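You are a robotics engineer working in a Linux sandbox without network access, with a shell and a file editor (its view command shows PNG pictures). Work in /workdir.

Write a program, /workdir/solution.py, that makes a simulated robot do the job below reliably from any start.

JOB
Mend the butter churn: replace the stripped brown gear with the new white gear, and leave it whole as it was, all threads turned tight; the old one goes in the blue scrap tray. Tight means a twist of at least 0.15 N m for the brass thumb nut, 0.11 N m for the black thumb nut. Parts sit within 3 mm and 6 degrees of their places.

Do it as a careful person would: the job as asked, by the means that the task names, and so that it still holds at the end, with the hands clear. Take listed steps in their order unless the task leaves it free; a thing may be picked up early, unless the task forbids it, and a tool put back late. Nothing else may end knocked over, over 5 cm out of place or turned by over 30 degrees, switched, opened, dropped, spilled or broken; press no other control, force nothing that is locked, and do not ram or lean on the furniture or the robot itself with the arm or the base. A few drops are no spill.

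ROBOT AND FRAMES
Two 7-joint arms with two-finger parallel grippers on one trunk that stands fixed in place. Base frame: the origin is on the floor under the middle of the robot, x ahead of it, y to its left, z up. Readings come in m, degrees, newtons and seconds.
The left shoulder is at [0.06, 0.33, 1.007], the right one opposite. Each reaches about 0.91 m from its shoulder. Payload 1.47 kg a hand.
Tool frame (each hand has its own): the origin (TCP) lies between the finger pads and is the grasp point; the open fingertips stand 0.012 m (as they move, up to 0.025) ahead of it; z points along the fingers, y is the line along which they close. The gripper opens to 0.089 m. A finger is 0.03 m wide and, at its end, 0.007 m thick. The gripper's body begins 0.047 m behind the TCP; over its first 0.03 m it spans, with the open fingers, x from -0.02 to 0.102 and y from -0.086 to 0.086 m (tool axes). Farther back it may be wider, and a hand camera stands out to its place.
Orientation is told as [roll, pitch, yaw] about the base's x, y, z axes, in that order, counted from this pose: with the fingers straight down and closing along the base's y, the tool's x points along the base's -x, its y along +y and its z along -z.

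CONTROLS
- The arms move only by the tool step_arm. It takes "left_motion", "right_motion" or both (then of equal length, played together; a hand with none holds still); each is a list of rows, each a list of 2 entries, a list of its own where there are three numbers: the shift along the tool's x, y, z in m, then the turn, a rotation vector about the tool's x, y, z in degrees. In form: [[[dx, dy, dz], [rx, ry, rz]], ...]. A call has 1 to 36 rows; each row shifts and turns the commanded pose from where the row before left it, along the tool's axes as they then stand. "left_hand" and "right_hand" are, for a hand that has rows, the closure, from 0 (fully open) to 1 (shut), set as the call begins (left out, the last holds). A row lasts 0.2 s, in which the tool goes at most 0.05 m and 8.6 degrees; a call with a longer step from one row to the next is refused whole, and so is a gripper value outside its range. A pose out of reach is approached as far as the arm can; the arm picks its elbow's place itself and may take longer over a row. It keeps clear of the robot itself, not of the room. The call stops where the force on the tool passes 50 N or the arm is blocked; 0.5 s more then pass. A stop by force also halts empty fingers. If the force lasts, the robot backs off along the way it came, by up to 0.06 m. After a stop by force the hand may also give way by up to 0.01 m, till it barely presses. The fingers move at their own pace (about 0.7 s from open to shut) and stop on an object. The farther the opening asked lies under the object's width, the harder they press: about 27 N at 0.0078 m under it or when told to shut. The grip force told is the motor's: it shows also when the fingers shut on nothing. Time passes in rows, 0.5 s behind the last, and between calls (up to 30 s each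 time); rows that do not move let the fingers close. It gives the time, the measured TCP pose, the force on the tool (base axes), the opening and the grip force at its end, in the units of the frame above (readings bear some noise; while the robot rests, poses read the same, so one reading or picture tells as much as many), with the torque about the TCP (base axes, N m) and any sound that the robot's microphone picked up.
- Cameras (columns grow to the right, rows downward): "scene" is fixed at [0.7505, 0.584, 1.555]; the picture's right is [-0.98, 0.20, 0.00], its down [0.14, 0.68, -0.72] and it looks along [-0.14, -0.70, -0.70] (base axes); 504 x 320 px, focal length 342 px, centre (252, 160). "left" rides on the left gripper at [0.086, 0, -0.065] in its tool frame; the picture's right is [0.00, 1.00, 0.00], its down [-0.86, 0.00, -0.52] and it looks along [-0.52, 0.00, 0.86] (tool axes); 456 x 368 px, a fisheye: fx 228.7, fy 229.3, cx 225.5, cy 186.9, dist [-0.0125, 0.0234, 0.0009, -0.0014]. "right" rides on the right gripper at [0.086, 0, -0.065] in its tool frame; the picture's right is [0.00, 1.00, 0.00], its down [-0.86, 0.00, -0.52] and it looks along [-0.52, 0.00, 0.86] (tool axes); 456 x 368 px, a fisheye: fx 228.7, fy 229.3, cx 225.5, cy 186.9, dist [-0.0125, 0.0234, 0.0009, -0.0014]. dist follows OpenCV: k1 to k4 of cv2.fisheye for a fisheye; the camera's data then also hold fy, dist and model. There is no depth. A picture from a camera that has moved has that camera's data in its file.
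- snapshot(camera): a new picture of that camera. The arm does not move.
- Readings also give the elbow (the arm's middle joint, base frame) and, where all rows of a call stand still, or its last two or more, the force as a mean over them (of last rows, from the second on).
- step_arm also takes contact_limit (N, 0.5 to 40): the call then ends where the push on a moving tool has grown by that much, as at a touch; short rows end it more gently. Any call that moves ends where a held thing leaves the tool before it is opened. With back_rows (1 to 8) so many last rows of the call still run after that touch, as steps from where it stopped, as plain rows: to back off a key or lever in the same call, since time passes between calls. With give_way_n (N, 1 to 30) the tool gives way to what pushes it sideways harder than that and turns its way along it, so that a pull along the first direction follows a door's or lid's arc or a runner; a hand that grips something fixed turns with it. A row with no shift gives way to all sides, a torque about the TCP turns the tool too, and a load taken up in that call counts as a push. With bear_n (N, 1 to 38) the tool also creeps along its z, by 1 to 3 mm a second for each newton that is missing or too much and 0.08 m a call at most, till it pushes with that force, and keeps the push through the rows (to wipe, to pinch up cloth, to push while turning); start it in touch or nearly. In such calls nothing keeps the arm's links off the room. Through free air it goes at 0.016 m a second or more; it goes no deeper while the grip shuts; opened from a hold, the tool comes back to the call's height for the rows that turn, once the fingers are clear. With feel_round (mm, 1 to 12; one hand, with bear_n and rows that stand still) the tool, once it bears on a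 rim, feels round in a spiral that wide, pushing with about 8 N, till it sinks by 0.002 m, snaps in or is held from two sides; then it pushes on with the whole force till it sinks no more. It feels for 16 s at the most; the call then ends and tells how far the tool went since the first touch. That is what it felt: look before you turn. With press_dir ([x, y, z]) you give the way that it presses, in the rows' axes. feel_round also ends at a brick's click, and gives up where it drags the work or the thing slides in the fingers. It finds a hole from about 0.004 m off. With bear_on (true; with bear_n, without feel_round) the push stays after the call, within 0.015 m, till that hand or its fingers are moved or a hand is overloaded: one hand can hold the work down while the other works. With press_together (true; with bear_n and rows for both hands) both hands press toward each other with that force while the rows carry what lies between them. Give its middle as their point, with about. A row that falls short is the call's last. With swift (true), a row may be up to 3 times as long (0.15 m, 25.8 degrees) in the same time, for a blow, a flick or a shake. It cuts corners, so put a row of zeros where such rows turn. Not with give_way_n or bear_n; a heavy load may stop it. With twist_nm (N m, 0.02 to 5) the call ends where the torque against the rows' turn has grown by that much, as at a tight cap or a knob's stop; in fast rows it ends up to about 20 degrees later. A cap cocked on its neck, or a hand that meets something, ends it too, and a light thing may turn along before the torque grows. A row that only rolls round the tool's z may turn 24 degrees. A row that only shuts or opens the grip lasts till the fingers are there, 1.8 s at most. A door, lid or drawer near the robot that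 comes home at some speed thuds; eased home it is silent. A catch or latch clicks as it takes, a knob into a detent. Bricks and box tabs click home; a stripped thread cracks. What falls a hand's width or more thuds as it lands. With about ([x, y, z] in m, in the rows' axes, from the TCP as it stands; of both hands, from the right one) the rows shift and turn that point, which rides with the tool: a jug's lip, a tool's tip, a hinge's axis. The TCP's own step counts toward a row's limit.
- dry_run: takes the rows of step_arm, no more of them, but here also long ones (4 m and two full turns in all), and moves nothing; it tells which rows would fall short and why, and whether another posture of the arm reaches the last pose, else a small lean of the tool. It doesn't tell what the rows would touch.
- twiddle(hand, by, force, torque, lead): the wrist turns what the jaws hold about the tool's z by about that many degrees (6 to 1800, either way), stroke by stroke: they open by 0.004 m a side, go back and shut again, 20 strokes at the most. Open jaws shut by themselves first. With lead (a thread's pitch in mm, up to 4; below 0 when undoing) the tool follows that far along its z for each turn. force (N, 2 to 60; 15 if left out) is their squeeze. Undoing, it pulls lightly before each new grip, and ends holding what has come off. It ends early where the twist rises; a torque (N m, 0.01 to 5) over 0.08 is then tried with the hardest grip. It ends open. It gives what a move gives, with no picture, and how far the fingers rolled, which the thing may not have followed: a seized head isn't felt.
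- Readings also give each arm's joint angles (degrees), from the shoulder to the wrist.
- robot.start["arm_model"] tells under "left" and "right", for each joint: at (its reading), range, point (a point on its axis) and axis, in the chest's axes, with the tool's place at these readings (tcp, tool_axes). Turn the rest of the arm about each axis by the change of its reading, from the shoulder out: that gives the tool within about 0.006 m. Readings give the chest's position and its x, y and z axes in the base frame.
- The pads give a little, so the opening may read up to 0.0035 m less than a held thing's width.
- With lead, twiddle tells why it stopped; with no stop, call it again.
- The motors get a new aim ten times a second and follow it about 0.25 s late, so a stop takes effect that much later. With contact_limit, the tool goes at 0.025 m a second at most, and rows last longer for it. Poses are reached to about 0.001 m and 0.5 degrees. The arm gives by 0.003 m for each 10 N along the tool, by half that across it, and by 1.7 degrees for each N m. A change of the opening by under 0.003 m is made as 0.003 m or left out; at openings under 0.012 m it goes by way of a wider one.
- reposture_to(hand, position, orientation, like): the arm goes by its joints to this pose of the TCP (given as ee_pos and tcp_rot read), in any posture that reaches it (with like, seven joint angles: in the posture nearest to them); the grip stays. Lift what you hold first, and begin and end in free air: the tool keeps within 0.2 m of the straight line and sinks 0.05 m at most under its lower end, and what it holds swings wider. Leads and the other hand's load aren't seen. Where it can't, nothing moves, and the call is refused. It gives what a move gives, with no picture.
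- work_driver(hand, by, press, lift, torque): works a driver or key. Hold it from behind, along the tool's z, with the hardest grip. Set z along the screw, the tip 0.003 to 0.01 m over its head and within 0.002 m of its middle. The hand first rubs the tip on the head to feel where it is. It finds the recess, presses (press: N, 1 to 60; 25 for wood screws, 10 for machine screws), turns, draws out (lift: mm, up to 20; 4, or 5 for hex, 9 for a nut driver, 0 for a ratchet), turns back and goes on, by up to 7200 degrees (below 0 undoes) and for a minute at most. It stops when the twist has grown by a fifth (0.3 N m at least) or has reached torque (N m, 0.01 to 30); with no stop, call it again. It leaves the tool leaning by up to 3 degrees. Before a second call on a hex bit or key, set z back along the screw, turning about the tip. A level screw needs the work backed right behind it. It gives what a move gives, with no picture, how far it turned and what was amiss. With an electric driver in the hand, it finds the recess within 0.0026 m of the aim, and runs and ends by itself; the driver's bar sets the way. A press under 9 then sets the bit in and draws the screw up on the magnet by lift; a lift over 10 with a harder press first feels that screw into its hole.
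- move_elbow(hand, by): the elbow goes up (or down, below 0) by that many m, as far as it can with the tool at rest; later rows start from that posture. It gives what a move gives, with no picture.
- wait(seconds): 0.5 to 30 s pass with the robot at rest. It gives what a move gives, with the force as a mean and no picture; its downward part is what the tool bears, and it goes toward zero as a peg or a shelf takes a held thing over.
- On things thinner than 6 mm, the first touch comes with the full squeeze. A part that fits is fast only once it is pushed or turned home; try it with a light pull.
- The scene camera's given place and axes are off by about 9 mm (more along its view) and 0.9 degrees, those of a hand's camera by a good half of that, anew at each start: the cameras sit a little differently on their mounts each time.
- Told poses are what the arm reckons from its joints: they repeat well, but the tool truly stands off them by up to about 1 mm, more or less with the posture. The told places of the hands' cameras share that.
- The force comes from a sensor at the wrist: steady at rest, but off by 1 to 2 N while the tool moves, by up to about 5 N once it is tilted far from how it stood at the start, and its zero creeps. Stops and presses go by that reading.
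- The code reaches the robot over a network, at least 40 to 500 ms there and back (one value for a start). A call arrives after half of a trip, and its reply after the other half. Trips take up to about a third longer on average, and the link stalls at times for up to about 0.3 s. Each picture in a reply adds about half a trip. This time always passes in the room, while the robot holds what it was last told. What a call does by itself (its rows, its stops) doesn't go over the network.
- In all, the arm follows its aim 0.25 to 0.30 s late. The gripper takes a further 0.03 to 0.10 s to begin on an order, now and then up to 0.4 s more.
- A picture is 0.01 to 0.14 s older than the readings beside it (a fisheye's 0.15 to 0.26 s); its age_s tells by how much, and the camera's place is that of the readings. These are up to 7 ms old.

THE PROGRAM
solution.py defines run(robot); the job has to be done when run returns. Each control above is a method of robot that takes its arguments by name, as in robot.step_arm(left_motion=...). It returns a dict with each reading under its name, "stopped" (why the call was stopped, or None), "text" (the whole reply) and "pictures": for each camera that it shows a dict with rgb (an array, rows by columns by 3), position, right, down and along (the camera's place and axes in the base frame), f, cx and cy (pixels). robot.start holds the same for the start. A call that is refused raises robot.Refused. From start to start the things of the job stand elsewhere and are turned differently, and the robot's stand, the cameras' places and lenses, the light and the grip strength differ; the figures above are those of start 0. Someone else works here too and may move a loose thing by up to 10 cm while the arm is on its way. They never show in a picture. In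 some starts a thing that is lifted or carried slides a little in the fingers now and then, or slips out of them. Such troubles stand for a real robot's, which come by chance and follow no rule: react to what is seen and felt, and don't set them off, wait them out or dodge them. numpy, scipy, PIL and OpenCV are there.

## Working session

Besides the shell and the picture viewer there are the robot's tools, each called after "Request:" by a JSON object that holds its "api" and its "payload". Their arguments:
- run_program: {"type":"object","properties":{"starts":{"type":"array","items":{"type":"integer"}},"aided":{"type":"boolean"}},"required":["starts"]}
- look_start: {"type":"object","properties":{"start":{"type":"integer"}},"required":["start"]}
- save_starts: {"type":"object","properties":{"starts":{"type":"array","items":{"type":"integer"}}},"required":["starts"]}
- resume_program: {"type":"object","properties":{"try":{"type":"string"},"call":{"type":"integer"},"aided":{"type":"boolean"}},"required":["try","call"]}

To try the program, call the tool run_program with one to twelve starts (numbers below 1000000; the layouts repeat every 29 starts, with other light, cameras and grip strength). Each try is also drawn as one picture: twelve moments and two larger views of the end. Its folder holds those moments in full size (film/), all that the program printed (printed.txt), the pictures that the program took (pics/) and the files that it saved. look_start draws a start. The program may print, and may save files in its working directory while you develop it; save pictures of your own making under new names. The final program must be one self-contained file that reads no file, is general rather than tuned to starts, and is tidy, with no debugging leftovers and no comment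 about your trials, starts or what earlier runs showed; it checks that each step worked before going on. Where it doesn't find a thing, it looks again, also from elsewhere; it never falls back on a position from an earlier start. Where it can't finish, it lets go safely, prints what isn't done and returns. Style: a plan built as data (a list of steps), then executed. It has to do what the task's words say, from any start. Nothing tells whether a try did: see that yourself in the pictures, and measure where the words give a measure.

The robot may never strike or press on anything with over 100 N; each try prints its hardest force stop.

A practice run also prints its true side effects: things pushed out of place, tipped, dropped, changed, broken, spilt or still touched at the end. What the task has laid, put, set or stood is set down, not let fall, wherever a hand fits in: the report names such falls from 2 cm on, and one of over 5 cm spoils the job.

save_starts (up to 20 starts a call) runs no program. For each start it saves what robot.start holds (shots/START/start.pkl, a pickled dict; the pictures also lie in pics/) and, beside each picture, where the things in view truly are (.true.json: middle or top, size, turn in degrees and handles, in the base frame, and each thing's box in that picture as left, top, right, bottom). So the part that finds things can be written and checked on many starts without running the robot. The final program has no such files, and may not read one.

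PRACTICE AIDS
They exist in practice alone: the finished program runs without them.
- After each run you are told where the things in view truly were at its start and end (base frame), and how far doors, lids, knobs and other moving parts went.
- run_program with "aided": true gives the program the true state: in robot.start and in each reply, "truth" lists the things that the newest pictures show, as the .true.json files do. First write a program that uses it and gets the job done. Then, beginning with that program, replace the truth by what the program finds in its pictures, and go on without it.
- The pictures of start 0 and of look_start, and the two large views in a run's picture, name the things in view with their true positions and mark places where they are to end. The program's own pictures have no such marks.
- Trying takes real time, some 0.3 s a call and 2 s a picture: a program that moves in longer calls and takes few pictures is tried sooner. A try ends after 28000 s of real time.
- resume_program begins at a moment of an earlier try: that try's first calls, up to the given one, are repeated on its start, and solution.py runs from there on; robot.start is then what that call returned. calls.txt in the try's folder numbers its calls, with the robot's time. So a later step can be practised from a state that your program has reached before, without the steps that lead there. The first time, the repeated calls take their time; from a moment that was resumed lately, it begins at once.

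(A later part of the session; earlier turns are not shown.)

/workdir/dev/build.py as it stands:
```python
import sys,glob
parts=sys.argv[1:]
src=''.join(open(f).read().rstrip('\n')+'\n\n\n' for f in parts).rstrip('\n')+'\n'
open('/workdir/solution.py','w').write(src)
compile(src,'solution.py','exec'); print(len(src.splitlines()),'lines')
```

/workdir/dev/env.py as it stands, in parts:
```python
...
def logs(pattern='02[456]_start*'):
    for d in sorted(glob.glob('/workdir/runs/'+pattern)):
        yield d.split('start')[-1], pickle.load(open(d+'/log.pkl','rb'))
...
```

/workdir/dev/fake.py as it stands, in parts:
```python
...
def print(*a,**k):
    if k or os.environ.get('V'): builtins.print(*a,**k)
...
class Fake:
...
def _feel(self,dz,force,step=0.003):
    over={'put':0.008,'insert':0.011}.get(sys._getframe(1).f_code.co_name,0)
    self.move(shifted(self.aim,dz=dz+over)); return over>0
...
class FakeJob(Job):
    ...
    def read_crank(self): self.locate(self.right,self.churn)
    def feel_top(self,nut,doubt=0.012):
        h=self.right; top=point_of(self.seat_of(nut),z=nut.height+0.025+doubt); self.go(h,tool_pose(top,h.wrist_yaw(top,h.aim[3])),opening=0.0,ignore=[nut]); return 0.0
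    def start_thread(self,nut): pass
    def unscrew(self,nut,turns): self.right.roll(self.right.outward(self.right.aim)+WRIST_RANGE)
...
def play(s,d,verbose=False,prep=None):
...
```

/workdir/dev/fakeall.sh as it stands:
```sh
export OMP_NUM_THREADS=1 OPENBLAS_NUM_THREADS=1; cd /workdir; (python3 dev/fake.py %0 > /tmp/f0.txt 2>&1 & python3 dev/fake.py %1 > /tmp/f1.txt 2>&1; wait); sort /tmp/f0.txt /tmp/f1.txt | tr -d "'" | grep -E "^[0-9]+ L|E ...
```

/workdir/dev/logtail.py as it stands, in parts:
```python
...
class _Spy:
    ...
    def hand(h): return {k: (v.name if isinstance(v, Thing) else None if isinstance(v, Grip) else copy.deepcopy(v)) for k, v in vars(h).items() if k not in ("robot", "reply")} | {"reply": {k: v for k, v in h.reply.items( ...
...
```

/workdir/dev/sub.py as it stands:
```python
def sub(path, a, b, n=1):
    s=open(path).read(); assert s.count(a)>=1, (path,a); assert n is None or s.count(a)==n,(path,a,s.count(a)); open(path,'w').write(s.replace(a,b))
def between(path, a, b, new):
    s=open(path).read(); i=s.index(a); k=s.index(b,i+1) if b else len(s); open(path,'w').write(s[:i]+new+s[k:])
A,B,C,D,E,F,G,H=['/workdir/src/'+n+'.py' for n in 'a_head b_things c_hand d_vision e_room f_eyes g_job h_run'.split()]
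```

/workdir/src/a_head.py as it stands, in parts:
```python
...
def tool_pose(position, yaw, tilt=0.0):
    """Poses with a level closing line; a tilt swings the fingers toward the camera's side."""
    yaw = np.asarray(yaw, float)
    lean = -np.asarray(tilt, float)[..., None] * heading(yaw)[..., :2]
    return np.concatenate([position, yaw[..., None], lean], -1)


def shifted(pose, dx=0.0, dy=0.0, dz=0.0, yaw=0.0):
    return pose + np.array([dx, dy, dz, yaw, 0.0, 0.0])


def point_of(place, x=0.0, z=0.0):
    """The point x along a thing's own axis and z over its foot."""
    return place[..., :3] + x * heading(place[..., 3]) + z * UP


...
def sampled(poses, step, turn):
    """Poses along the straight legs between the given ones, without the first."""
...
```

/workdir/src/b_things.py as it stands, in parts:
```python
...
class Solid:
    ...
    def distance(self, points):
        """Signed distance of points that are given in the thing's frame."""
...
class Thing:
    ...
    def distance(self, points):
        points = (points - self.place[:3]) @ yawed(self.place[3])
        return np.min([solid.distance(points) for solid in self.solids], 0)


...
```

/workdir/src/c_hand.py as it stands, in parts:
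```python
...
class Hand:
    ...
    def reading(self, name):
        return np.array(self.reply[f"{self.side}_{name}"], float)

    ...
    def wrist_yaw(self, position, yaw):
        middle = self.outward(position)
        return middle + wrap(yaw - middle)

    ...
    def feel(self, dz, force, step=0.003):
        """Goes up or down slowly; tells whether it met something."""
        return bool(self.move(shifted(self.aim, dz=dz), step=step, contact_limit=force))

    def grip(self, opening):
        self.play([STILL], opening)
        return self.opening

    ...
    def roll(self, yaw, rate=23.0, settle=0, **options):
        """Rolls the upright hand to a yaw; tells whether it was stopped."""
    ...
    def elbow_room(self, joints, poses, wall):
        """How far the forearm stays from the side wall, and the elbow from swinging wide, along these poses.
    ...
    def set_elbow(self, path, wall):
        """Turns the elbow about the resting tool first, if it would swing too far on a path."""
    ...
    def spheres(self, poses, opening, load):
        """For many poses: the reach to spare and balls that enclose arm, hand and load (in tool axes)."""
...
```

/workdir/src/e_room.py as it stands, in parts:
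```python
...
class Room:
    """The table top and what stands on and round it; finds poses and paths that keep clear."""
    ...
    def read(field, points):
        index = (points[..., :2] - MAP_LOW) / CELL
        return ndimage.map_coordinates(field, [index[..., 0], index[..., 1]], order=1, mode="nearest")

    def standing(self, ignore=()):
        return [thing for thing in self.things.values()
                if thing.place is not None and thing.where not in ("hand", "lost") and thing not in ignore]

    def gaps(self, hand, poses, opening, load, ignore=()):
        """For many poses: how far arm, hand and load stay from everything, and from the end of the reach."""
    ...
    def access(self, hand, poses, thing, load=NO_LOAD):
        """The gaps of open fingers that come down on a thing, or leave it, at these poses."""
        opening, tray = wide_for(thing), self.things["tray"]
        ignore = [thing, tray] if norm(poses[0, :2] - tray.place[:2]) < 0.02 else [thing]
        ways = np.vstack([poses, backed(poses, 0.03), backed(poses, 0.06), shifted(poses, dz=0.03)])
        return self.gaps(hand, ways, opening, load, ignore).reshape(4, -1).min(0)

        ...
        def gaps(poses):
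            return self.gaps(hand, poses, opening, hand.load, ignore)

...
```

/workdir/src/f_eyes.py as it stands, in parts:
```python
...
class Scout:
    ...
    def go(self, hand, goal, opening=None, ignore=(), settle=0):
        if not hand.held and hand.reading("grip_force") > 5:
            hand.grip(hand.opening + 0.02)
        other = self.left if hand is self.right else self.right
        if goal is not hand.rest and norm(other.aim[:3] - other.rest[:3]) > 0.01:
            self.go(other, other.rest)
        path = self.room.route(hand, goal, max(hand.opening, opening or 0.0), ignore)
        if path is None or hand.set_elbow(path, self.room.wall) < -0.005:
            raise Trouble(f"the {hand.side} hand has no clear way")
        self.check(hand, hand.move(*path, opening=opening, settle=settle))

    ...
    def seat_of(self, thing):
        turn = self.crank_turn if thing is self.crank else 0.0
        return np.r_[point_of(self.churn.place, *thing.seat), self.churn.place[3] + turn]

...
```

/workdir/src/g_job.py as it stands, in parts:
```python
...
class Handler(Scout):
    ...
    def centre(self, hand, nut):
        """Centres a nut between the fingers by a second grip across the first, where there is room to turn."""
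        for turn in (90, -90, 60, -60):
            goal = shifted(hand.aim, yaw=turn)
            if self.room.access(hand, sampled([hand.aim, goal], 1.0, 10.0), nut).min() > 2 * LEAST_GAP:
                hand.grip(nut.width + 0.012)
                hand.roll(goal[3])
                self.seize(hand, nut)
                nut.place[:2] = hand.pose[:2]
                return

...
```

```bash
cd /workdir && python3 dev/build.py src/*.py && cat > /tmp/dbg.py <<'EOF'
import sys
sys.argv=['x']
exec(open('/workdir/dev/fake.py').read())
orig=Room.route
def route(self,hand,goal,opening,ignore=()):
    r=orig(self,hand,goal,opening,ignore)
    if r is None:
        builtins.print('NONE from',hand.aim.round(3),'to',goal.round(3),'open',opening,'gaps',self.gaps(hand,np.array([hand.aim,goal]),opening,hand.load,ignore), sys._getframe(2).f_code.co_name)
        for p in (hand.aim,goal):
            spare,c,r_=hand.spheres(p[None],opening,hand.load)
            builtins.print(' spare',spare, 'min y', (c[0,:,1]-r_).min()-self.wall)
            for t in self.standing(ignore):
                g=t.distance(c[0])-r_
                if g.min()<0.01: builtins.print('  ',t.name,g.min(),np.argmin(g))
    return r
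Room.route=route
for s,d in logs():
    if s in ('46','49','55'): builtins.print(play(s,d)[1])
EOF
python3 /tmp/dbg.py 2>&1 | tail -40
```

```text
1638 lines
NONE from [  0.715  -0.204   0.959 258.      0.045  -0.023] to [  0.681  -0.261   1.042 238.81    0.      0.   ] open 0.0 gaps [-0.0007  0.05  ] locate
 spare [0.0255] min y 0.14047759413155447
   churn 0.0065003529777955815 6
   white gear -0.0007496470222044405 6
 spare [0.032] min y 0.11537527198418279
46 L17 FAIL screw on the brass nut: the right hand has no clear way ['Er50>5', 'brown:l16/30', 'churn[-0.04 -0.05  0.  ]', 'white:r45+/19', 'churn[0.0399 0.05   0.    ]'] rows 855 least 0.018 6s
NONE from [  0.692  -0.137   0.959 273.011   0.028   0.036] to [  0.664  -0.197   1.042 245.165   0.      0.   ] open 0.0 gaps [-0.0008  0.05  ] locate
 spare [0.0316] min y 0.09138600262289437
   churn 0.006435233075586248 7
   white gear -0.0008026071268985528 14
 spare [0.0375] min y 0.06119258482992257
49 L20 FAIL screw on the brass nut: the right hand has no clear way ['Er46>13', 'Er-3>9', 'brown:l24/18', 'white:l24/30', 'white:r0/9'] rows 748 least 0.007 9s
NONE from [  0.717  -0.259   0.959 259.019  -0.047   0.019] to [  0.678  -0.313   1.042 234.241   0.      0.   ] open 0.0 gaps [-0.0008  0.05  ] locate
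 spare [0.0313] min y 0.16396012150120337
   churn 0.006474961880757184 15
   white gear -0.0007684128067108383 14
 spare [0.0377] min y 0.1432531285625343
55 L26 FAIL screw on the brass nut: the right hand has no clear way ['Er33>17', 'Er25>-7', 'brown:l8/30', 'white:r16/30'] rows 728 least 0.022 6s
```

```bash
cd /workdir && python3 - <<'EOF'
exec(open('dev/sub.py').read())
sub('dev/fake.py','''    def feel_top(self,nut,doubt=0.012):
        h=self.right; top=point_of(self.seat_of(nut),z=nut.height+0.025+doubt); self.go(h,tool_pose(top,h.wrist_yaw(top,h.aim[3])),opening=0.0,ignore=[nut]); return 0.0
''','')
sub('dev/fake.py',"{'put':0.008,'insert':0.011}","{'put':0.008,'insert':0.011,'feel_top':0.012}")
sub(F,'''        if path is None or hand.set_elbow(path, self.room.wall) < -0.005:
            raise Trouble''','''        if path is None or hand.set_elbow(path, self.room.wall) < -0.005:
            hand.feel(0.015, 5, step=0.005)     # so that the next attempt begins higher up
            raise Trouble''')
EOF
python3 dev/build.py src/*.py && bash dev/fakeall.sh; cat dev/logtail.py
```

```text
1639 lines
30 L1 ok [Er44>22, Er-1>10, brown:l0/22, white:l16/30, Er34>17] rows 1022 least 0.018 9s
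31 L2 ok [brown:r8/30, white:r45/24, Er55>-2] rows 939 least 0.029 6s
32 L3 ok [brown:l16/30, white:r8/13, Er71>55] rows 1082 least 0.037 7s
33 L4 ok [Er16>-2, brown:l0/30, white:r31/30, Er44>32, Er21>1] rows 1045 least 0.019 7s
34 L5 ok [brown:l16/30, white:r31/29] rows 1010 least 0.027 6s
35 L6 ok [Er19>-0, brown:l45/30, El1>-30, white:l0/30, Er-5>7] rows 1128 least 0.017 8s
36 L7 ok [Er51>16, brown:l0/30, churn[ 0.  0. 30.], white:r45/18, churn[ -0.0001  -0.     -30.    ]] rows 1158 least 0.021 7s
37 L8 ok [Er47>23, Er10>25, brown:l8/30, white:l8/30, Er33>6, Er-15>12] rows 1102 least 0.019 7s
38 L9 ok [Er42>1, Er-19>0, brown:l8/30, white:l16/30, Er6>-17] rows 1007 least 0.021 7s
39 L10 ok [Er46>23, Er35>8, Er-3>18, brown:l16/30, white:l0/30, Er14>-23, Er-26>7] rows 1019 least 0.020 7s
40 L11 ok [Er37>8, brown:l0/29] rows 1037 least 0.024 8s
41 L12 ok [brown:l16/30, white:r8/30, Er21>-9] rows 1078 least 0.020 7s
42 L13 ok [brown:l31/30] rows 995 least 0.094 5s
43 L14 ok [Er25>3] rows 777 least 0.022 4s
44 L15 ok [Er53>27, brown:l0/30, white:l0/30] rows 1035 least 0.018 7s
45 L16 ok [] rows 852 least 0.073 6s
46 L17 ok [Er50>5, brown:l16/30, churn[-0.04 -0.05  0.  ], white:r45+/19, churn[0.0399 0.05   0.    ]] rows 1140 least 0.018 8s
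47 L18 ok [Er41>11, brown:l0/30, Er8>-16, Er-34>-17] rows 1036 least 0.023 7s
48 L19 ok [Er37>9, brown:l0/30, white:l24/30] rows 1062 least 0.029 7s
49 L20 ok [Er46>13, Er-3>9, brown:l24/18, white:l24/30, white:r0/9, Er11>-4, Er-12>24] rows 1056 least 0.007 11s
50 L21 ok [Er47>24, brown:r24/30] rows 916 least 0.023 5s
51 L22 ok [brown:l0/30, Er54>57] rows 931 least 0.019 7s
52 L23 ok [Er58>49, brown:l0/30, white:l31/30, Er42>11] rows 1057 least -0.025 8s
53 L24 ok [Er37>8, Er7>23, brown:l0/30, white:l31/30, Er17>18] rows 1028 least 0.017 9s
54 L25 ok [Er48>14, brown:l38/30, white:r16/30] rows 1020 least 0.029 8s
55 L26 ok [Er33>17, Er25>-7, brown:l8/30, white:r16/30] rows 1041 least 0.022 8s
56 L27 ok [Er39>9, brown:r16/30] rows 903 least 0.028 7s
57 L28 ok [brown:r24/30, white:r24/30, Er72>66] rows 923 least 0.037 8s
58 L0 ok [brown:r8/30, white:l38/30, Er30>-5] rows 1007 least 0.029 8s
# ---- development only: logging
import pickle, sys, time, traceback, builtins, copy
_LOG, _TXT = [], open("trace.txt", "w")
_say = builtins.print
def print(*a):
    _TXT.write(" ".join(map(str, a)) + "\n"); _TXT.flush()
    if str(a[0]).startswith(("Trouble", "Not done", "The churn", "!")): _say(*a)
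np.set_printoptions(precision=4, suppress=True, linewidth=220)
_NAMES = {"white gear": "new white gear", "brown gear": "stripped brown gear", "cover": "gear cover", "crank": "churn crank", "brass nut": "brass thumb nut", "black nut": "black thumb nut", "tray": "blue scrap tray", "churn": "butter churn"}
_JOB = []
class _Spy:
    def __init__(self, robot): self._r, self.start, self.Refused, self.n, self.t = robot, robot.start, robot.Refused, _N0, 0
    def __getattr__(self, name):
        def call(**k):
            r = getattr(self._r, name)(**k); self.n += 1
            side = k.get("hand") or ("left" if "left_motion" in k else "right")
            who = [f.name for f in traceback.extract_stack()[:-1] if f.filename.endswith("solution.py") and not f.name.startswith(("_", "<", "run", "play"))]
            if "time" in r:
                self.t = r["time"]; g = lambda n: np.array(r.get(f"{side}_{n}", []))
                opts = {a: b for a, b in k.items() if "motion" not in a and a not in ("like", "position", "orientation")}
                rows = len(k.get(side + "_motion", []))
                extra = [l for l in r["text"].split("\n") if "sound" in l or "heard" in l]
                print(f"#{self.n} t{self.t:.0f} {side[0]} {'>'.join(who[-3:])} {rows}r {opts} p{g('ee_pos')} r{g('tcp_rot')} F{g('force')} T{g('ft_torque')} w{g('gripper_width')} j3 {g('joint angles')[2]}", (r["stopped"] or "")[:70], *extra)
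            else:
                job = _JOB[0]; hand = getattr(job, k["camera"])
                _LOG.append(dict(n=self.n, who=who, side=hand.side, pic=r["pictures"][hand.side], truth=r.get("truth") or [], pose=hand.pose, opening=hand.opening, mount=hand.mount.copy(), held=hand.held and hand.held.name, hold=copy.copy(hand.hold), free=free_view(hand), table_z=job.room.table_z,
                                 things={n: (t.where, copy.copy(t.place)) for n, t in job.things.items()}))
                print(f"#{self.n} snap {len(_LOG) - 1} {'>'.join(who[-4:])}", *[f"[{t['name'].split()[-2][:5]}{t['name'].split()[-1][:1]} {t['centre']} {t.get('yaw', 0):.0f} {t.get('tilt')}]".replace(", ", " ") for t in _LOG[-1]["truth"] if "centre" in t and t['name'] in _NAMES.values()])
            return r
        return call
_note = Scout.note
def _noting(self, thing, place):
    if place is not thing.place: print("   note", thing.name, place)
    return _note(self, thing, place)
Scout.note = _noting
_search, _fit = search, fit
def search(*a, **k):
    r = _search(*a, **k); print("   search", round(float(r[0]), 2), r[1]); return r
def fit(*a, **k):
    r = _fit(*a, **k); print("   fit", round(r[1], 2), r[0], a[0][0].mount if k.get("calibrate") else ""); return r
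_init = Scout.__init__
def _initing(self, robot): _JOB.append(self); _init(self, robot)
Scout.__init__ = _initing
_run = run
def run(robot):
    spy = _Spy(robot)
    try:
        _run(spy)
    finally:
        job = _JOB[0]
        pickle.dump(dict(log=_LOG, start={k: v for k, v in robot.start.items() if k != "pictures"}), open("log.pkl", "wb"))
# checkpoints at the start of each step
_CKPT = {}
def _state(job):
    def hand(h): return {k: (v.name if isinstance(v, Thing) else None if isinstance(v, Grip) else copy.deepcopy(v)) for k, v in vars(h).items() if k not in ("robot", "reply")} | {"reply": {k: v for k, v in h.reply.items() if k not in ("pictures", "truth", "arm_model")}}
    simple = lambda o: {k: copy.deepcopy(v) for k, v in vars(o).items() if isinstance(v, (int, float, bool, np.ndarray, np.floating, type(None)))}
    return dict(job=simple(job), room=simple(job.room), things={n: {"where": t.where, **simple(t)} for n, t in job.things.items()}, left=hand(job.left), right=hand(job.right))
def _wrapped(i, step):
    def _f(job, *a):
        _CKPT.setdefault(i, (job.robot.n, _state(job))); pickle.dump(_CKPT, open("ckpt.pkl", "wb"))
        print(f"== step {i} {step.__name__} {a}")
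        return getattr(Job, step.__name__)(job, *a)
    return _f
PLAN = [(t, _wrapped(i, s), *a) for i, (t, s, *a) in enumerate(PLAN)]
_N0 = 0
def attempt(job, title, step, *arguments):
    try:
        step(job, *arguments)
        return True
    except Exception as trouble:
        print(f"Trouble at '{title}': {trouble}")
        if not isinstance(trouble, Trouble): print("! " + traceback.format_exc()[-700:])
        return False
```

```bash
cd /workdir && cat > /tmp/dbg.py <<'EOF'
import sys
which=sys.argv[1:]
sys.argv=['x']
exec(open('/workdir/dev/fake.py').read())
orig=Fake.step_arm
def sa(self,**k):
    before=self.least; self.least=1
    r=orig(self,**k)
    if self.least<0.012:
        import traceback
        builtins.print(round(self.least,3),'>'.join(f.name for f in traceback.extract_stack()[3:-1]), np.array(r['right_ee_pos']).round(3), np.array(r['right_joint angles']).round(0), self.job.room.wall)
    self.least=min(before,self.least)
    return r
Fake.step_arm=sa
for s,d in logs():
    if s in which: builtins.print(play(s,d)[1])
EOF
python3 /tmp/dbg.py 52 49 2>&1 | tail -40
```

```text
0.007 move>play [ 0.57  -0.33   1.147] [  6. -16.  -5. 116.  -2.  50.   2.] -0.47999999999999954
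49 L20 ok ['Er46>13', 'Er-3>9', 'brown:l24/18', 'white:l24/30', 'white:r0/9', 'Er11>-4', 'Er-12>24'] rows 1056 least 0.007 13s
-0.025 pick>pick>centre>roll>play [ 0.58  -0.37   0.768] [-42.  35.  40. 115. -33.  42. -82.] -0.5399999999999996
-0.025 pick>pick>centre>seize>grip>play [ 0.58  -0.37   0.768] [-42.  35.  40. 115. -33.  42. -82.] -0.5399999999999996
-0.024 pick>pick>move>play [ 0.58  -0.37   0.793] [-44.  32.  42. 115. -30.  45. -84.] -0.5399999999999996
52 L23 ok ['Er58>49', 'brown:l0/30', 'white:l31/30', 'Er42>11'] rows 1057 least -0.025 9s
```

```bash
cd /workdir && python3 - <<'EOF'
exec(open('dev/sub.py').read())
sub(G,'''            goal = shifted(hand.aim, yaw=turn)
            if self.room.access(hand, sampled([hand.aim, goal], 1.0, 10.0), nut).min() > 2 * LEAST_GAP:
                hand.grip(nut.width + 0.012)
                hand.roll(goal[3])
''','''            poses = sampled([hand.aim, shifted(hand.aim, yaw=turn)], 1.0, 5.0)
            at_elbow = hand.elbow_room(hand.reading("joint angles"), poses, self.room.wall)
            if min(self.room.access(hand, poses, nut).min(), at_elbow) > 2 * LEAST_GAP:
                hand.grip(nut.width + 0.012)
                hand.roll(poses[-1, 3])
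''')
EOF
python3 dev/build.py src/*.py && python3 /tmp/dbg.py 52 && python3 dev/build.py src/*.py dev/logtail.py
```

```text
1640 lines
52 L23 ok ['Er58>49', 'brown:l0/30', 'white:l31/30'] rows 1081 least 0.015 8s
1715 lines
```

Request:
{"api": "run_program", "payload": {"starts": [117,120,122,124,126,136,140,133,139,131], "aided": true}}

```text
start 117: the program ran to its end; ended at 757 s after 342 calls; force stops 0; side effects: none; picture: runs/048_start117/film.png
truly, at the start (base frame, m): butter churn middle [0.71, -0.173, 0.855], turned -106.0 degrees; new white gear middle [0.797, 0.103, 0.77], turned -151.0 degrees; gear cover middle [0.7, -0.211, 0.917], turned -106.0 degrees; churn crank middle [0.684, -0.266, 0.963], turned -106.0 degrees; brass thumb nut middle [0.71, -0.175, 0.929], turned -106.0 degrees; black thumb nut middle [0.693, -0.235, 0.969], turned -106.0 degrees; stripped brown gear middle [0.693, -0.235, 0.93], turned -106.0 degrees; churn scrap top [0.674, 0.277, 0.744], turned -86.0 degrees
truly, at the end (base frame, m): butter churn middle [0.71, -0.173, 0.855], turned -106.0 degrees; new white gear middle [0.692, -0.235, 0.93], turned 138.0 degrees; gear cover middle [0.7, -0.339, 0.745], turned 130.0 degrees; churn crank middle [0.612, 0.002, 0.762], turned -148.0 degrees; brass thumb nut middle [0.64, -0.055, 0.747], turned -126.0 degrees; black thumb nut middle [0.597, -0.326, 0.748], turned 88.0 degrees; stripped brown gear middle [0.675, 0.277, 0.774], turned -34.0 degrees; churn scrap top [0.674, 0.277, 0.744], turned -86.0 degrees
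Trouble at 'fit the cover': the churn is nowhere to be seen
Trouble at 'fit the cover': the churn is nowhere to be seen
Trouble at 'fit the cover': the churn is nowhere to be seen
Trouble at 'fit the cover': the churn is nowhere to be seen
Trouble at 'fit the cover': the churn is nowhere to be seen
Trouble at 'fit the cover': the churn is nowhere to be seen
Trouble at 'take the hands away': the right hand has no clear way
Not done: fit the cover; screw on the brass nut; fit the crank; screw on the black nut; point the crank as it was; take the hands away

start 120: the program ran to its end; ended at 1104 s after 423 calls; force stops 0; side effects: none; picture: runs/048_start120/film.png
truly, at the start (base frame, m): butter churn middle [0.669, -0.22, 0.855], turned -89.0 degrees; new white gear middle [0.802, 0.002, 0.77], turned -166.0 degrees; gear cover middle [0.669, -0.26, 0.917], turned -89.0 degrees; churn crank middle [0.67, -0.316, 0.963], turned -89.0 degrees; brass thumb nut middle [0.669, -0.222, 0.929], turned -89.0 degrees; black thumb nut middle [0.669, -0.285, 0.969], turned -89.0 degrees; stripped brown gear middle [0.669, -0.285, 0.93], turned -89.0 degrees; churn scrap top [0.706, 0.305, 0.744], turned -90.0 degrees
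truly, at the end (base frame, m): butter churn middle [0.669, -0.22, 0.855], turned -90.0 degrees; new white gear middle [0.669, -0.284, 0.93], turned 180.0 degrees; gear cover middle [0.67, -0.259, 0.917], turned -90.0 degrees; churn crank middle [0.669, -0.315, 0.963], turned -90.0 degrees; brass thumb nut middle [0.669, -0.221, 0.929], turned 110.0 degrees; black thumb nut middle [0.669, -0.284, 0.969], turned -169.0 degrees; stripped brown gear middle [0.706, 0.305, 0.774], turned -23.0 degrees; churn scrap top [0.706, 0.305, 0.744], turned -90.0 degrees
truly, parts that move: wheelie bin lid turns from 0 (shut) to 110 (open) degrees: -0 at the start, -0 to -0 on the way, -0 at the end
! crank -0.5
The churn is mended.

start 122: the program ran to its end; ended at 1056 s after 457 calls; force stops 0; side effects: none; picture: runs/048_start122/film.png
truly, at the start (base frame, m): butter churn middle [0.699, -0.197, 0.855], turned -87.0 degrees; new white gear middle [0.675, 0.093, 0.77], turned -60.0 degrees; gear cover middle [0.701, -0.236, 0.917], turned -87.0 degrees; churn crank middle [0.704, -0.293, 0.963], turned -87.0 degrees; brass thumb nut middle [0.699, -0.198, 0.929], turned -87.0 degrees; black thumb nut middle [0.702, -0.261, 0.969], turned -87.0 degrees; stripped brown gear middle [0.702, -0.261, 0.93], turned -87.0 degrees; churn scrap top [0.752, 0.402, 0.744], turned -91.0 degrees
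truly, at the end (base frame, m): butter churn middle [0.701, -0.197, 0.855], turned -89.0 degrees; new white gear middle [0.702, -0.261, 0.93], turned -91.0 degrees; gear cover middle [0.702, -0.236, 0.917], turned -90.0 degrees; churn crank middle [0.702, -0.293, 0.963], turned -91.0 degrees; brass thumb nut middle [0.701, -0.198, 0.929], turned 96.0 degrees; stripped brown gear middle [0.752, 0.401, 0.774], turned 27.0 degrees; churn scrap top [0.752, 0.402, 0.744], turned -91.0 degrees
truly, parts that move: wheelie bin lid turns from 0 (shut) to 110 (open) degrees: -0 at the start, -0 to -0 on the way, -0 at the end
Trouble at 'screw on the black nut': the right hand has missed the black nut
Trouble at 'screw on the black nut': the right hand can't get at the black nut
! crank 0.0
The churn is mended.

start 124: the program ran to its end; ended at 1110 s after 424 calls; force stops 0; side effects: none; picture: runs/048_start124/film.png
truly, at the start (base frame, m): butter churn middle [0.64, -0.103, 0.855], turned -49.0 degrees; new white gear middle [0.768, 0.092, 0.77], turned 35.0 degrees; gear cover middle [0.666, -0.133, 0.917], turned -49.0 degrees; churn crank middle [0.703, -0.176, 0.963], turned -49.0 degrees; brass thumb nut middle [0.641, -0.105, 0.929], turned -49.0 degrees; black thumb nut middle [0.682, -0.152, 0.969], turned -49.0 degrees; stripped brown gear middle [0.682, -0.152, 0.93], turned -49.0 degrees; churn scrap top [0.767, 0.219, 0.744], turned 175.0 degrees
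truly, at the end (base frame, m): butter churn middle [0.64, -0.103, 0.855], turned -50.0 degrees; new white gear middle [0.682, -0.152, 0.93], turned -53.0 degrees; gear cover middle [0.664, -0.134, 0.917], turned -50.0 degrees; churn crank middle [0.701, -0.177, 0.964], turned -53.0 degrees; brass thumb nut middle [0.641, -0.105, 0.929], turned 156.0 degrees; black thumb nut middle [0.681, -0.153, 0.969], turned 53.0 degrees; stripped brown gear middle [0.767, 0.218, 0.774], turned 4.0 degrees; churn scrap top [0.767, 0.219, 0.744], turned 175.0 degrees
! crank -1.5
The churn is mended.

start 126: the program ran to its end; ended at 1136 s after 430 calls; force stops 0; side effects: none; picture: runs/048_start126/film.png
truly, at the start (base frame, m): butter churn middle [0.67, -0.117, 0.855], turned -84.0 degrees; new white gear middle [0.612, 0.147, 0.77], turned -83.0 degrees; gear cover middle [0.674, -0.157, 0.917], turned -84.0 degrees; churn crank middle [0.679, -0.213, 0.963], turned -84.0 degrees; brass thumb nut middle [0.67, -0.119, 0.929], turned -84.0 degrees; black thumb nut middle [0.676, -0.181, 0.969], turned -84.0 degrees; stripped brown gear middle [0.676, -0.181, 0.93], turned -84.0 degrees; churn scrap top [0.822, 0.266, 0.744], turned -96.0 degrees
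truly, at the end (base frame, m): butter churn middle [0.67, -0.115, 0.855], turned -85.0 degrees; new white gear middle [0.677, -0.179, 0.93], turned -176.0 degrees; gear cover middle [0.674, -0.154, 0.917], turned -85.0 degrees; churn crank middle [0.679, -0.211, 0.963], turned -86.0 degrees; brass thumb nut middle [0.67, -0.117, 0.929], turned -64.0 degrees; black thumb nut middle [0.676, -0.179, 0.969], turned 12.0 degrees; stripped brown gear middle [0.823, 0.266, 0.774], turned -112.0 degrees; churn scrap top [0.822, 0.266, 0.744], turned -96.0 degrees
! crank 0.0
The churn is mended.

start 136: the program ran to its end; ended at 1081 s after 424 calls; force stops 0; side effects: none; picture: runs/048_start136/film.png
truly, at the start (base frame, m): butter churn middle [0.69, -0.098, 0.855], turned -87.0 degrees; new white gear middle [0.776, 0.141, 0.77], turned 130.0 degrees; gear cover middle [0.692, -0.137, 0.917], turned -87.0 degrees; churn crank middle [0.694, -0.193, 0.963], turned -87.0 degrees; brass thumb nut middle [0.69, -0.099, 0.929], turned -87.0 degrees; black thumb nut middle [0.693, -0.162, 0.969], turned -87.0 degrees; stripped brown gear middle [0.693, -0.162, 0.93], turned -87.0 degrees; churn scrap top [0.696, 0.36, 0.744], turned -75.0 degrees
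truly, at the end (base frame, m): butter churn middle [0.693, -0.095, 0.855], turned -93.0 degrees; new white gear middle [0.69, -0.16, 0.93], turned 176.0 degrees; gear cover middle [0.691, -0.135, 0.917], turned -94.0 degrees; stripped brown gear middle [0.695, 0.36, 0.774], turned -161.0 degrees; churn scrap top [0.696, 0.36, 0.744], turned -75.0 degrees
truly, parts that move: wheelie bin lid turns from 0 (shut) to 110 (open) degrees: -0 at the start, -0 to -0 on the way, -0 at the end
! crank 0.9
The churn is mended.

start 140: the program ran to its end; ended at 457 s after 174 calls; force stops 1, the hardest at 57 N; side effects: none; picture: runs/048_start140/film.png
truly, at the start (base frame, m): butter churn middle [0.675, -0.022, 0.855], turned -110.0 degrees; new white gear middle [0.848, 0.102, 0.77], turned 49.0 degrees; gear cover middle [0.662, -0.059, 0.917], turned -110.0 degrees; churn crank middle [0.643, -0.112, 0.963], turned -110.0 degrees; brass thumb nut middle [0.675, -0.024, 0.929], turned -110.0 degrees; black thumb nut middle [0.653, -0.083, 0.969], turned -110.0 degrees; stripped brown gear middle [0.653, -0.083, 0.93], turned -110.0 degrees; churn scrap top [0.662, 0.239, 0.744], turned -57.0 degrees
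truly, at the end (base frame, m): butter churn middle [0.675, -0.025, 0.855], turned -113.0 degrees; new white gear middle [0.848, 0.102, 0.77], turned 49.0 degrees; gear cover middle [0.659, -0.061, 0.917], turned -114.0 degrees; churn crank middle [0.638, -0.341, 0.762], turned -180.0 degrees; brass thumb nut middle [0.726, -0.132, 0.752], turned -98.0 degrees; black thumb nut middle [0.64, -0.235, 0.748], turned 43.0 degrees; stripped brown gear middle [0.65, -0.084, 0.93], turned 101.0 degrees; churn scrap top [0.662, 0.239, 0.744], turned -57.0 degrees
Trouble at 'take off the brass nut': the right hand has no clear way
Trouble at 'take off the brass nut': the right hand has no clear way
Trouble at 'take off the brass nut': the right hand has no clear way
Trouble at 'take off the brass nut': the right hand has no clear way
Trouble at 'take off the brass nut': the right hand has no clear way
Trouble at 'take off the brass nut': the right hand has no clear way
Trouble at 'set down what is held': the right hand was stopped: stopped in row 9 (right hand): the force on the tool passed its limit at 57 N (the readings are from after the stop); the commanded pose is now the measured one
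Not done: take off the brass nut; take off the cover; put the brown gear in the tray; fit the white gear; stand the churn where it stood; fit the cover; screw on the brass nut; fit the crank; screw on the black nut; point the crank as it was; take the hands away

start 133: the program ran to its end; ended at 1150 s after 440 calls; force stops 0; side effects: none; picture: runs/048_start133/film.png
truly, at the start (base frame, m): butter churn middle [0.724, -0.166, 0.855], turned -103.0 degrees; new white gear middle [0.853, -0.109, 0.77], turned 47.0 degrees; gear cover middle [0.715, -0.205, 0.917], turned -103.0 degrees; churn crank middle [0.703, -0.26, 0.963], turned -103.0 degrees; brass thumb nut middle [0.723, -0.167, 0.929], turned -103.0 degrees; black thumb nut middle [0.71, -0.229, 0.969], turned -103.0 degrees; stripped brown gear middle [0.71, -0.229, 0.93], turned -103.0 degrees; churn scrap top [0.717, 0.314, 0.744], turned -105.0 degrees
truly, at the end (base frame, m): butter churn middle [0.721, -0.164, 0.855], turned -101.0 degrees; gear cover middle [0.713, -0.202, 0.917], turned -100.0 degrees; churn crank middle [0.703, -0.258, 0.964], turned -103.0 degrees; brass thumb nut middle [0.72, -0.165, 0.929], turned -155.0 degrees; black thumb nut middle [0.709, -0.227, 0.969], turned 4.0 degrees; stripped brown gear middle [0.717, 0.312, 0.774], turned -50.0 degrees; churn scrap top [0.717, 0.314, 0.744], turned -105.0 degrees
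Trouble at 'put the brown gear in the tray': the left hand has missed the brown gear
! crank -0.9
The churn is mended.

start 139: the program ran to its end; ended at 1079 s after 463 calls; force stops 0; side effects: none; picture: runs/048_start139/film.png
truly, at the start (base frame, m): butter churn middle [0.632, -0.097, 0.855], turned -61.0 degrees; new white gear middle [0.803, -0.01, 0.77], turned -124.0 degrees; gear cover middle [0.651, -0.131, 0.917], turned -61.0 degrees; churn crank middle [0.679, -0.181, 0.963], turned -61.0 degrees; brass thumb nut middle [0.633, -0.098, 0.929], turned -61.0 degrees; black thumb nut middle [0.664, -0.153, 0.969], turned -61.0 degrees; stripped brown gear middle [0.664, -0.153, 0.93], turned -61.0 degrees; churn scrap top [0.739, 0.267, 0.744], turned -123.0 degrees
truly, at the end (base frame, m): butter churn middle [0.632, -0.093, 0.855], turned -64.0 degrees; new white gear middle [0.661, -0.151, 0.93], turned -156.0 degrees; gear cover middle [0.65, -0.129, 0.917], turned -64.0 degrees; churn crank middle [0.674, -0.18, 0.963], turned -66.0 degrees; brass thumb nut middle [0.633, -0.095, 0.929], turned -129.0 degrees; black thumb nut middle [0.66, -0.151, 0.969], turned 36.0 degrees; stripped brown gear middle [0.74, 0.266, 0.774], turned 11.0 degrees; churn scrap top [0.739, 0.267, 0.744], turned -123.0 degrees
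Trouble at 'screw on the brass nut': the right hand has missed the brass nut
Trouble at 'screw on the brass nut': the right hand can't get at the brass nut
! crank -0.8
The churn is mended.

start 131: the program ran to its end; ended at 623 s after 263 calls; force stops 0; side effects: none; picture: runs/048_start131/film.png
truly, at the start (base frame, m): butter churn middle [0.645, -0.14, 0.855], turned -76.0 degrees; new white gear middle [0.671, 0.094, 0.77], turned -156.0 degrees; gear cover middle [0.654, -0.179, 0.917], turned -76.0 degrees; churn crank middle [0.668, -0.233, 0.963], turned -76.0 degrees; brass thumb nut middle [0.645, -0.142, 0.929], turned -76.0 degrees; black thumb nut middle [0.66, -0.203, 0.969], turned -76.0 degrees; stripped brown gear middle [0.66, -0.203, 0.93], turned -76.0 degrees; churn scrap top [0.646, 0.209, 0.744], turned -79.0 degrees
truly, at the end (base frame, m): butter churn middle [0.644, -0.14, 0.855], turned -76.0 degrees; new white gear middle [0.66, -0.202, 0.93], turned -135.0 degrees; gear cover middle [0.851, -0.38, 0.745], turned -83.0 degrees; churn crank middle [0.7, -0.39, 0.762], turned -169.0 degrees; brass thumb nut middle [0.58, -0.4, 0.747], turned 138.0 degrees; black thumb nut middle [0.625, -0.354, 0.748], turned 127.0 degrees; stripped brown gear middle [0.646, 0.208, 0.774], turned -36.0 degrees; churn scrap top [0.646, 0.209, 0.744], turned -79.0 degrees
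Trouble at 'fit the white gear': the right hand has missed the white gear
Trouble at 'fit the cover': the cover has slipped out of the right hand
Trouble at 'fit the cover': the cover has slipped out of the right hand
Trouble at 'fit the cover': the cover can't be brought where it has to go
Trouble at 'fit the cover': the cover can't be brought where it has to go
Trouble at 'fit the cover': the cover can't be brought where it has to go
Trouble at 'fit the cover': the cover can't be brought where it has to go
Not done: fit the cover; screw on the brass nut; fit the crank; screw on the black nut; point the crank as it was; take the hands away
```

```bash
cd /workdir; cat dev/tr.sh; W=230 bash dev/tr.sh 048_start117 10 | head -70
```

```text
#!/bin/bash
# tr.sh RUN FROM_STEP [TO_STEP]
f=/workdir/runs/$1/trace.txt
sed -n "/== step $2 /,/== step ${3:-99} /p" $f | sed -E 's/right_hand|left_hand/h/; s/(0\.[0-9]{2})[0-9]{4,}/\1/g; s/ +/ /g; s/\[ /[/g; s/contact_limit/cl/; s/give_way_n/gw/; s/stopped in row/STOP/' | awk '/ snap /{print substr($0,1,'${W:-60}'); next} {print substr($0,1,210)}'
== step 10 install ('cover',)
 elbow 0.014
 rooms [0.0255 0.026 0.0265 0.027 0.0235 0.0129 0.0023 -0.0065 -0.0126] [-2.8 36.5 18.7 62.6 -10.7 82.6 5.2]
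#221 t545 r go>set_elbow>reposture 0r {'hand': 'right'} p[0.6912 -0.2348 0.9977] r[-0.1 0. -171.3] F[0.9 0.2 -0.1] T[-0.01 0.16 0.01] w0.0121 j3 -0.5 
 elbow now 0.036 [8.9 35.4 -0.5 62.7 0.4 82. -0.3]
#222 t548 r locate>go>move 11r {} p[0.6783 -0.2737 1.0288] r[0.1 -0.1 -108.3] F[1.1 -0.1 0.2] T[0.02 0.19 0. ] w0.0121 j3 9.0 
#223 snap 22 attempt>install>locate>snap [buttec [0.71 -0.173 0.855] -106 0] [whiteg [0.692 -0.235 0.93] 138 0] [gearc [0.7 -0.339 0.745] 130 0] [churnc [0.612 0.002 0.762] -148 0] [thumbn [0.64 -0.055 0.747] -126 0] [thumbn [0.59
 search 0.41 [0.7012 -0.2046 0.7404 251.8099]
 elbow 0.029
#224 t552 r overview>go>move 13r {} p[0.57 -0.3306 1.147 ] r[0. 30.1 180. ] F[1.3 0.3 0.1] T[-0.03 0.2 -0.01] w0.0121 j3 3.6 
#225 snap 23 locate>find>overview>snap [buttec [0.71 -0.173 0.855] -106 0] [whiteg [0.692 -0.235 0.93] 138 0] [gearc [0.7 -0.339 0.745] 130 0] [churnc [0.612 0.002 0.762] -148 0] [thumbn [0.64 -0.055 0.747] -126 0] [thumbn [0.597 
 elbow 0.029
#226 t555 r overview>go>move 10r {} p[0.5695 -0.1097 1.1473] r[0. 30.1 -180. ] F[1.2 -0.2 -0.1] T[0.03 0.17 0.03] w0.0121 j3 24.5 
#227 snap 24 locate>find>overview>snap [buttec [0.71 -0.173 0.855] -106 0] [whiteg [0.692 -0.235 0.93] 138 0] [gearc [0.7 -0.339 0.745] 130 0] [churnc [0.612 0.002 0.762] -148 0] [thumbn [0.64 -0.055 0.747] -126 0] [thumbn [0.597 
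 search 0.42 [0.705 -0.2 0.7404 251.8099]
 note churn [0.705 -0.2 0.7404 251.8099]
 elbow 0.024
#228 t559 r locate>go>move 13r {} p[0.6821 -0.269 1.028 ] r[0.1 0.1 -108.1] F[0.8 -0.2 -0.2] T[0.02 0.14 0.02] w0.0121 j3 20.0 
#229 snap 25 attempt>install>locate>snap [buttec [0.71 -0.173 0.855] -106 0] [whiteg [0.692 -0.235 0.93] 138 0] [gearc [0.7 -0.339 0.745] 130 0] [churnc [0.612 0.002 0.762] -148 0] [thumbn [0.64 -0.055 0.747] -126 0] [thumbn [0.59
 search 0.41 [0.701 -0.204 0.7404 251.8099]
 elbow 0.021
#230 t563 r overview>go>move 13r {} p[0.5706 -0.3299 1.1469] r[-0.1 29.8 179.9] F[1.2 0.3 0.2] T[-0.04 0.21 -0.01] w0.0121 j3 12.8 
#231 snap 26 locate>find>overview>snap [buttec [0.71 -0.173 0.855] -106 0] [whiteg [0.692 -0.235 0.93] 138 0] [gearc [0.7 -0.339 0.745] 130 0] [churnc [0.612 0.002 0.762] -148 0] [thumbn [0.64 -0.055 0.747] -126 0] [thumbn [0.597 
 elbow 0.034
#232 t566 r overview>go>move 10r {} p[0.5706 -0.1099 1.1472] r[-0.1 29.8 180. ] F[1. 0.2 0.5] T[-0.02 0.19 -0.01] w0.0121 j3 34.6 
#233 snap 27 locate>find>overview>snap [buttec [0.71 -0.173 0.855] -106 0] [whiteg [0.692 -0.235 0.93] 138 0] [gearc [0.7 -0.339 0.745] 130 0] [churnc [0.612 0.002 0.762] -148 0] [thumbn [0.64 -0.055 0.747] -126 0] [thumbn [0.597 
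 search 0.42 [0.705 -0.2 0.7404 251.8099]
 elbow 0.064
#234 t570 r overview>go>move 10r {} p[0.57 0.1103 1.1465] r[0. 29.8 180. ] F[1.2 0.2 -0.2] T[-0.01 0.16 0.01] w0.0121 j3 42.5 
#235 snap 28 locate>find>overview>snap [buttec [0.71 -0.173 0.855] -106 0] [whiteg [0.692 -0.235 0.93] 138 0] [gearc [0.7 -0.339 0.745] 130 0] [churnc [0.612 0.002 0.762] -148 0] [thumbn [0.64 -0.055 0.747] -126 0] [thumbn [0.597 
 search 0.4 [0.7 -0.18 0.7404 289.3099]
 elbow 0.115
#236 t572 r overview>go>move 8r {} p[0.6802 0.0198 1.1475] r[-0.2 39.9 179.8] F[1. 0.3 0. ] T[-0.03 0.13 -0.01] w0.0121 j3 38.5 
#237 snap 29 locate>find>overview>snap [buttec [0.71 -0.173 0.855] -106 0] [whiteg [0.692 -0.235 0.93] 138 0] [gearc [0.7 -0.339 0.745] 130 0] [churnc [0.612 0.002 0.762] -148 0] [thumbn [0.64 -0.055 0.747] -126 0] [thumbn [0.597 
 search 0.4 [0.705 -0.2 0.7404 251.8099]
 elbow 0.031
#238 t576 r overview>go>move 9r {} p[0.7004 -0.1802 1.1478] r[0.2 40.2 -179.8] F[1.2 0.6 -0.1] T[-0.06 0.15 -0.04] w0.0121 j3 41.8 
#239 snap 30 locate>find>overview>snap [buttec [0.71 -0.173 0.855] -106 0] [whiteg [0.692 -0.235 0.93] 138 0] [gearc [0.7 -0.339 0.745] 130 0] [churnc [0.612 0.002 0.762] -148 0] [thumbn [0.64 -0.055 0.747] -126 0] [thumbn [0.597 
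 search 0.39 [0.705 -0.2 0.7404 251.8099]
 elbow 0.013
 rooms [0.0201 0.0194 0.0188 0.0182 0.0176 0.0168 0.0133 0.0057 -0.0121] [-22.2 10.7 41.8 93.6 -27.2 41.9 31. ]
#240 t579 r go>set_elbow>reposture 0r {'hand': 'right'} p[0.6998 -0.1802 1.1474] r[-0.2 40. 179.8] F[1.4 0.5 0.1] T[-0.05 0.19 -0.04] w0.0121 j3 -17.3 
 elbow now 0.023 [31.4 8.4 -17.3 94.5 -11.4 39.2 21.7]
#241 t581 r overview>go>move 8r {} p[0.7001 -0.3399 1.1468] r[-0.2 39.9 179.8] F[0.9 0.2 0. ] T[-0.02 0.12 -0.01] w0.0121 j3 -21.1 
#242 snap 31 locate>find>overview>snap [buttec [0.71 -0.173 0.855] -106 0] [whiteg [0.692 -0.235 0.93] 138 0] [gearc [0.7 -0.339 0.745] 130 0] [churnc [0.612 0.002 0.762] -148 0] [thumbn [0.64 -0.055 0.747] -126 0] [thumbn [0.597 
 search 0.38 [0.705 -0.2 0.7404 251.8099]
 elbow -0.007
 rooms [-0.0541 -0.0396 -0.0237 -0.0065 0.0112 0.0194 0.0178 0.0162 0.0144] [19.3 4.2 -21.1 100.2 3.9 36. -3.4]
#243 t584 r go>set_elbow>reposture 0r {'hand': 'right'} p[0.7 -0.3395 1.1464] r[-0.1 40. 179.9] F[1.5 0.3 0.1] T[-0.03 0.19 -0.01] w0.0121 j3 -7.4 
 elbow now 0.018 [6.1 3.9 -7.4 100.3 2.1 35.9 -2.2]
#244 t587 r overview>go>move 11r {} p[0.4798 -0.2003 1.1469] r[0. 30. -179.9] F[0.9 0.4 0. ] T[-0.05 0.15 -0.02] w0.0121 j3 7.2 
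#245 snap 32 locate>find>overview>snap [buttec [0.71 -0.173 0.855] -106 0] [whiteg [0.692 -0.235 0.93] 138 0] [gearc [0.7 -0.339 0.745] 130 0] [churnc [0.612 0.002 0.762] -148 0] [thumbn [0.64 -0.055 0.747] -126 0] [thumbn [0.597 
 search 0.4 [0.7 -0.2 0.7404 251.8099]
Trouble at 'fit the cover': the churn is nowhere to be seen
== step 10 install ('cover',)
 elbow 0.018
#246 t591 r locate>go>move 13r {} p[0.6824 -0.2686 1.0287] r[-0.2 0. -108.2] F[0.7 -0.2 -0.3] T[0.04 0.13 0.03] w0.0121 j3 -2.6 
#247 snap 33 attempt>install>locate>snap [buttec [0.71 -0.173 0.855] -106 0] [whiteg [0.692 -0.235 0.93] 138 0] [gearc [0.7 -0.339 0.745] 130 0] [churnc [0.612 0.002 0.762] -148 0] [thumbn [0.64 -0.055 0.747] -126 0] [thumbn [0.59
 search 0.42 [0.701 -0.206 0.7404 251.8099]
 elbow 0.017
 rooms [-0.0555 -0.0313 -0.0122 0.0039 0.0186 0.0274 0.021 0.0085 -0.0048] [7.2 32.8 -2.6 61.7 1.5 85.8 -66.8]
#248 t593 r go>set_elbow>reposture 0r {'hand': 'right'} p[0.6824 -0.2688 1.0284] r[-0.2 0. -108.3] F[1. -0.3 -0.2] T[0.04 0.17 0.02] w0.0121 j3 6.8 
 elbow now 0.029 [1.4 32.9 6.8 61.7 -3.6 85.8 -64.3]
#249 t596 r overview>go>move 13r {} p[0.5697 -0.3298 1.1471] r[0.2 30.1 180. ] F[1.3 0.2 -0.1] T[-0.03 0.18 -0.01] w0.0121 j3 1.6 
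#250 snap 34 locate>find>overview>snap [buttec [0.71 -0.173 0.855] -106 0] [whiteg [0.692 -0.235 0.93] 138 0] [gearc [0.7 -0.339 0.745] 130 0] [churnc [0.612 0.002 0.762] -148 0] [thumbn [0.64 -0.055 0.747] -126 0] [thumbn [0.597 
 elbow 0.029
#251 t600 r overview>go>move 10r {} p[0.5698 -0.1097 1.1474] r[0.2 30.1 -179.9] F[0.9 0.1 -0.3] T[-0.02 0.12 0. ] w0.0121 j3 22.2 
#252 snap 35 locate>find>overview>snap [buttec [0.71 -0.173 0.855] -106 0] [whiteg [0.692 -0.235 0.93] 138 0] [gearc [0.7 -0.339 0.745] 130 0] [churnc [0.612 0.002 0.762] -148 0] [thumbn [0.64 -0.055 0.747] -126 0] [thumbn [0.597 
 search 0.42 [0.705 -0.2 0.7404 251.8099]
 note churn [0.705 -0.2 0.7404 251.8099]
```

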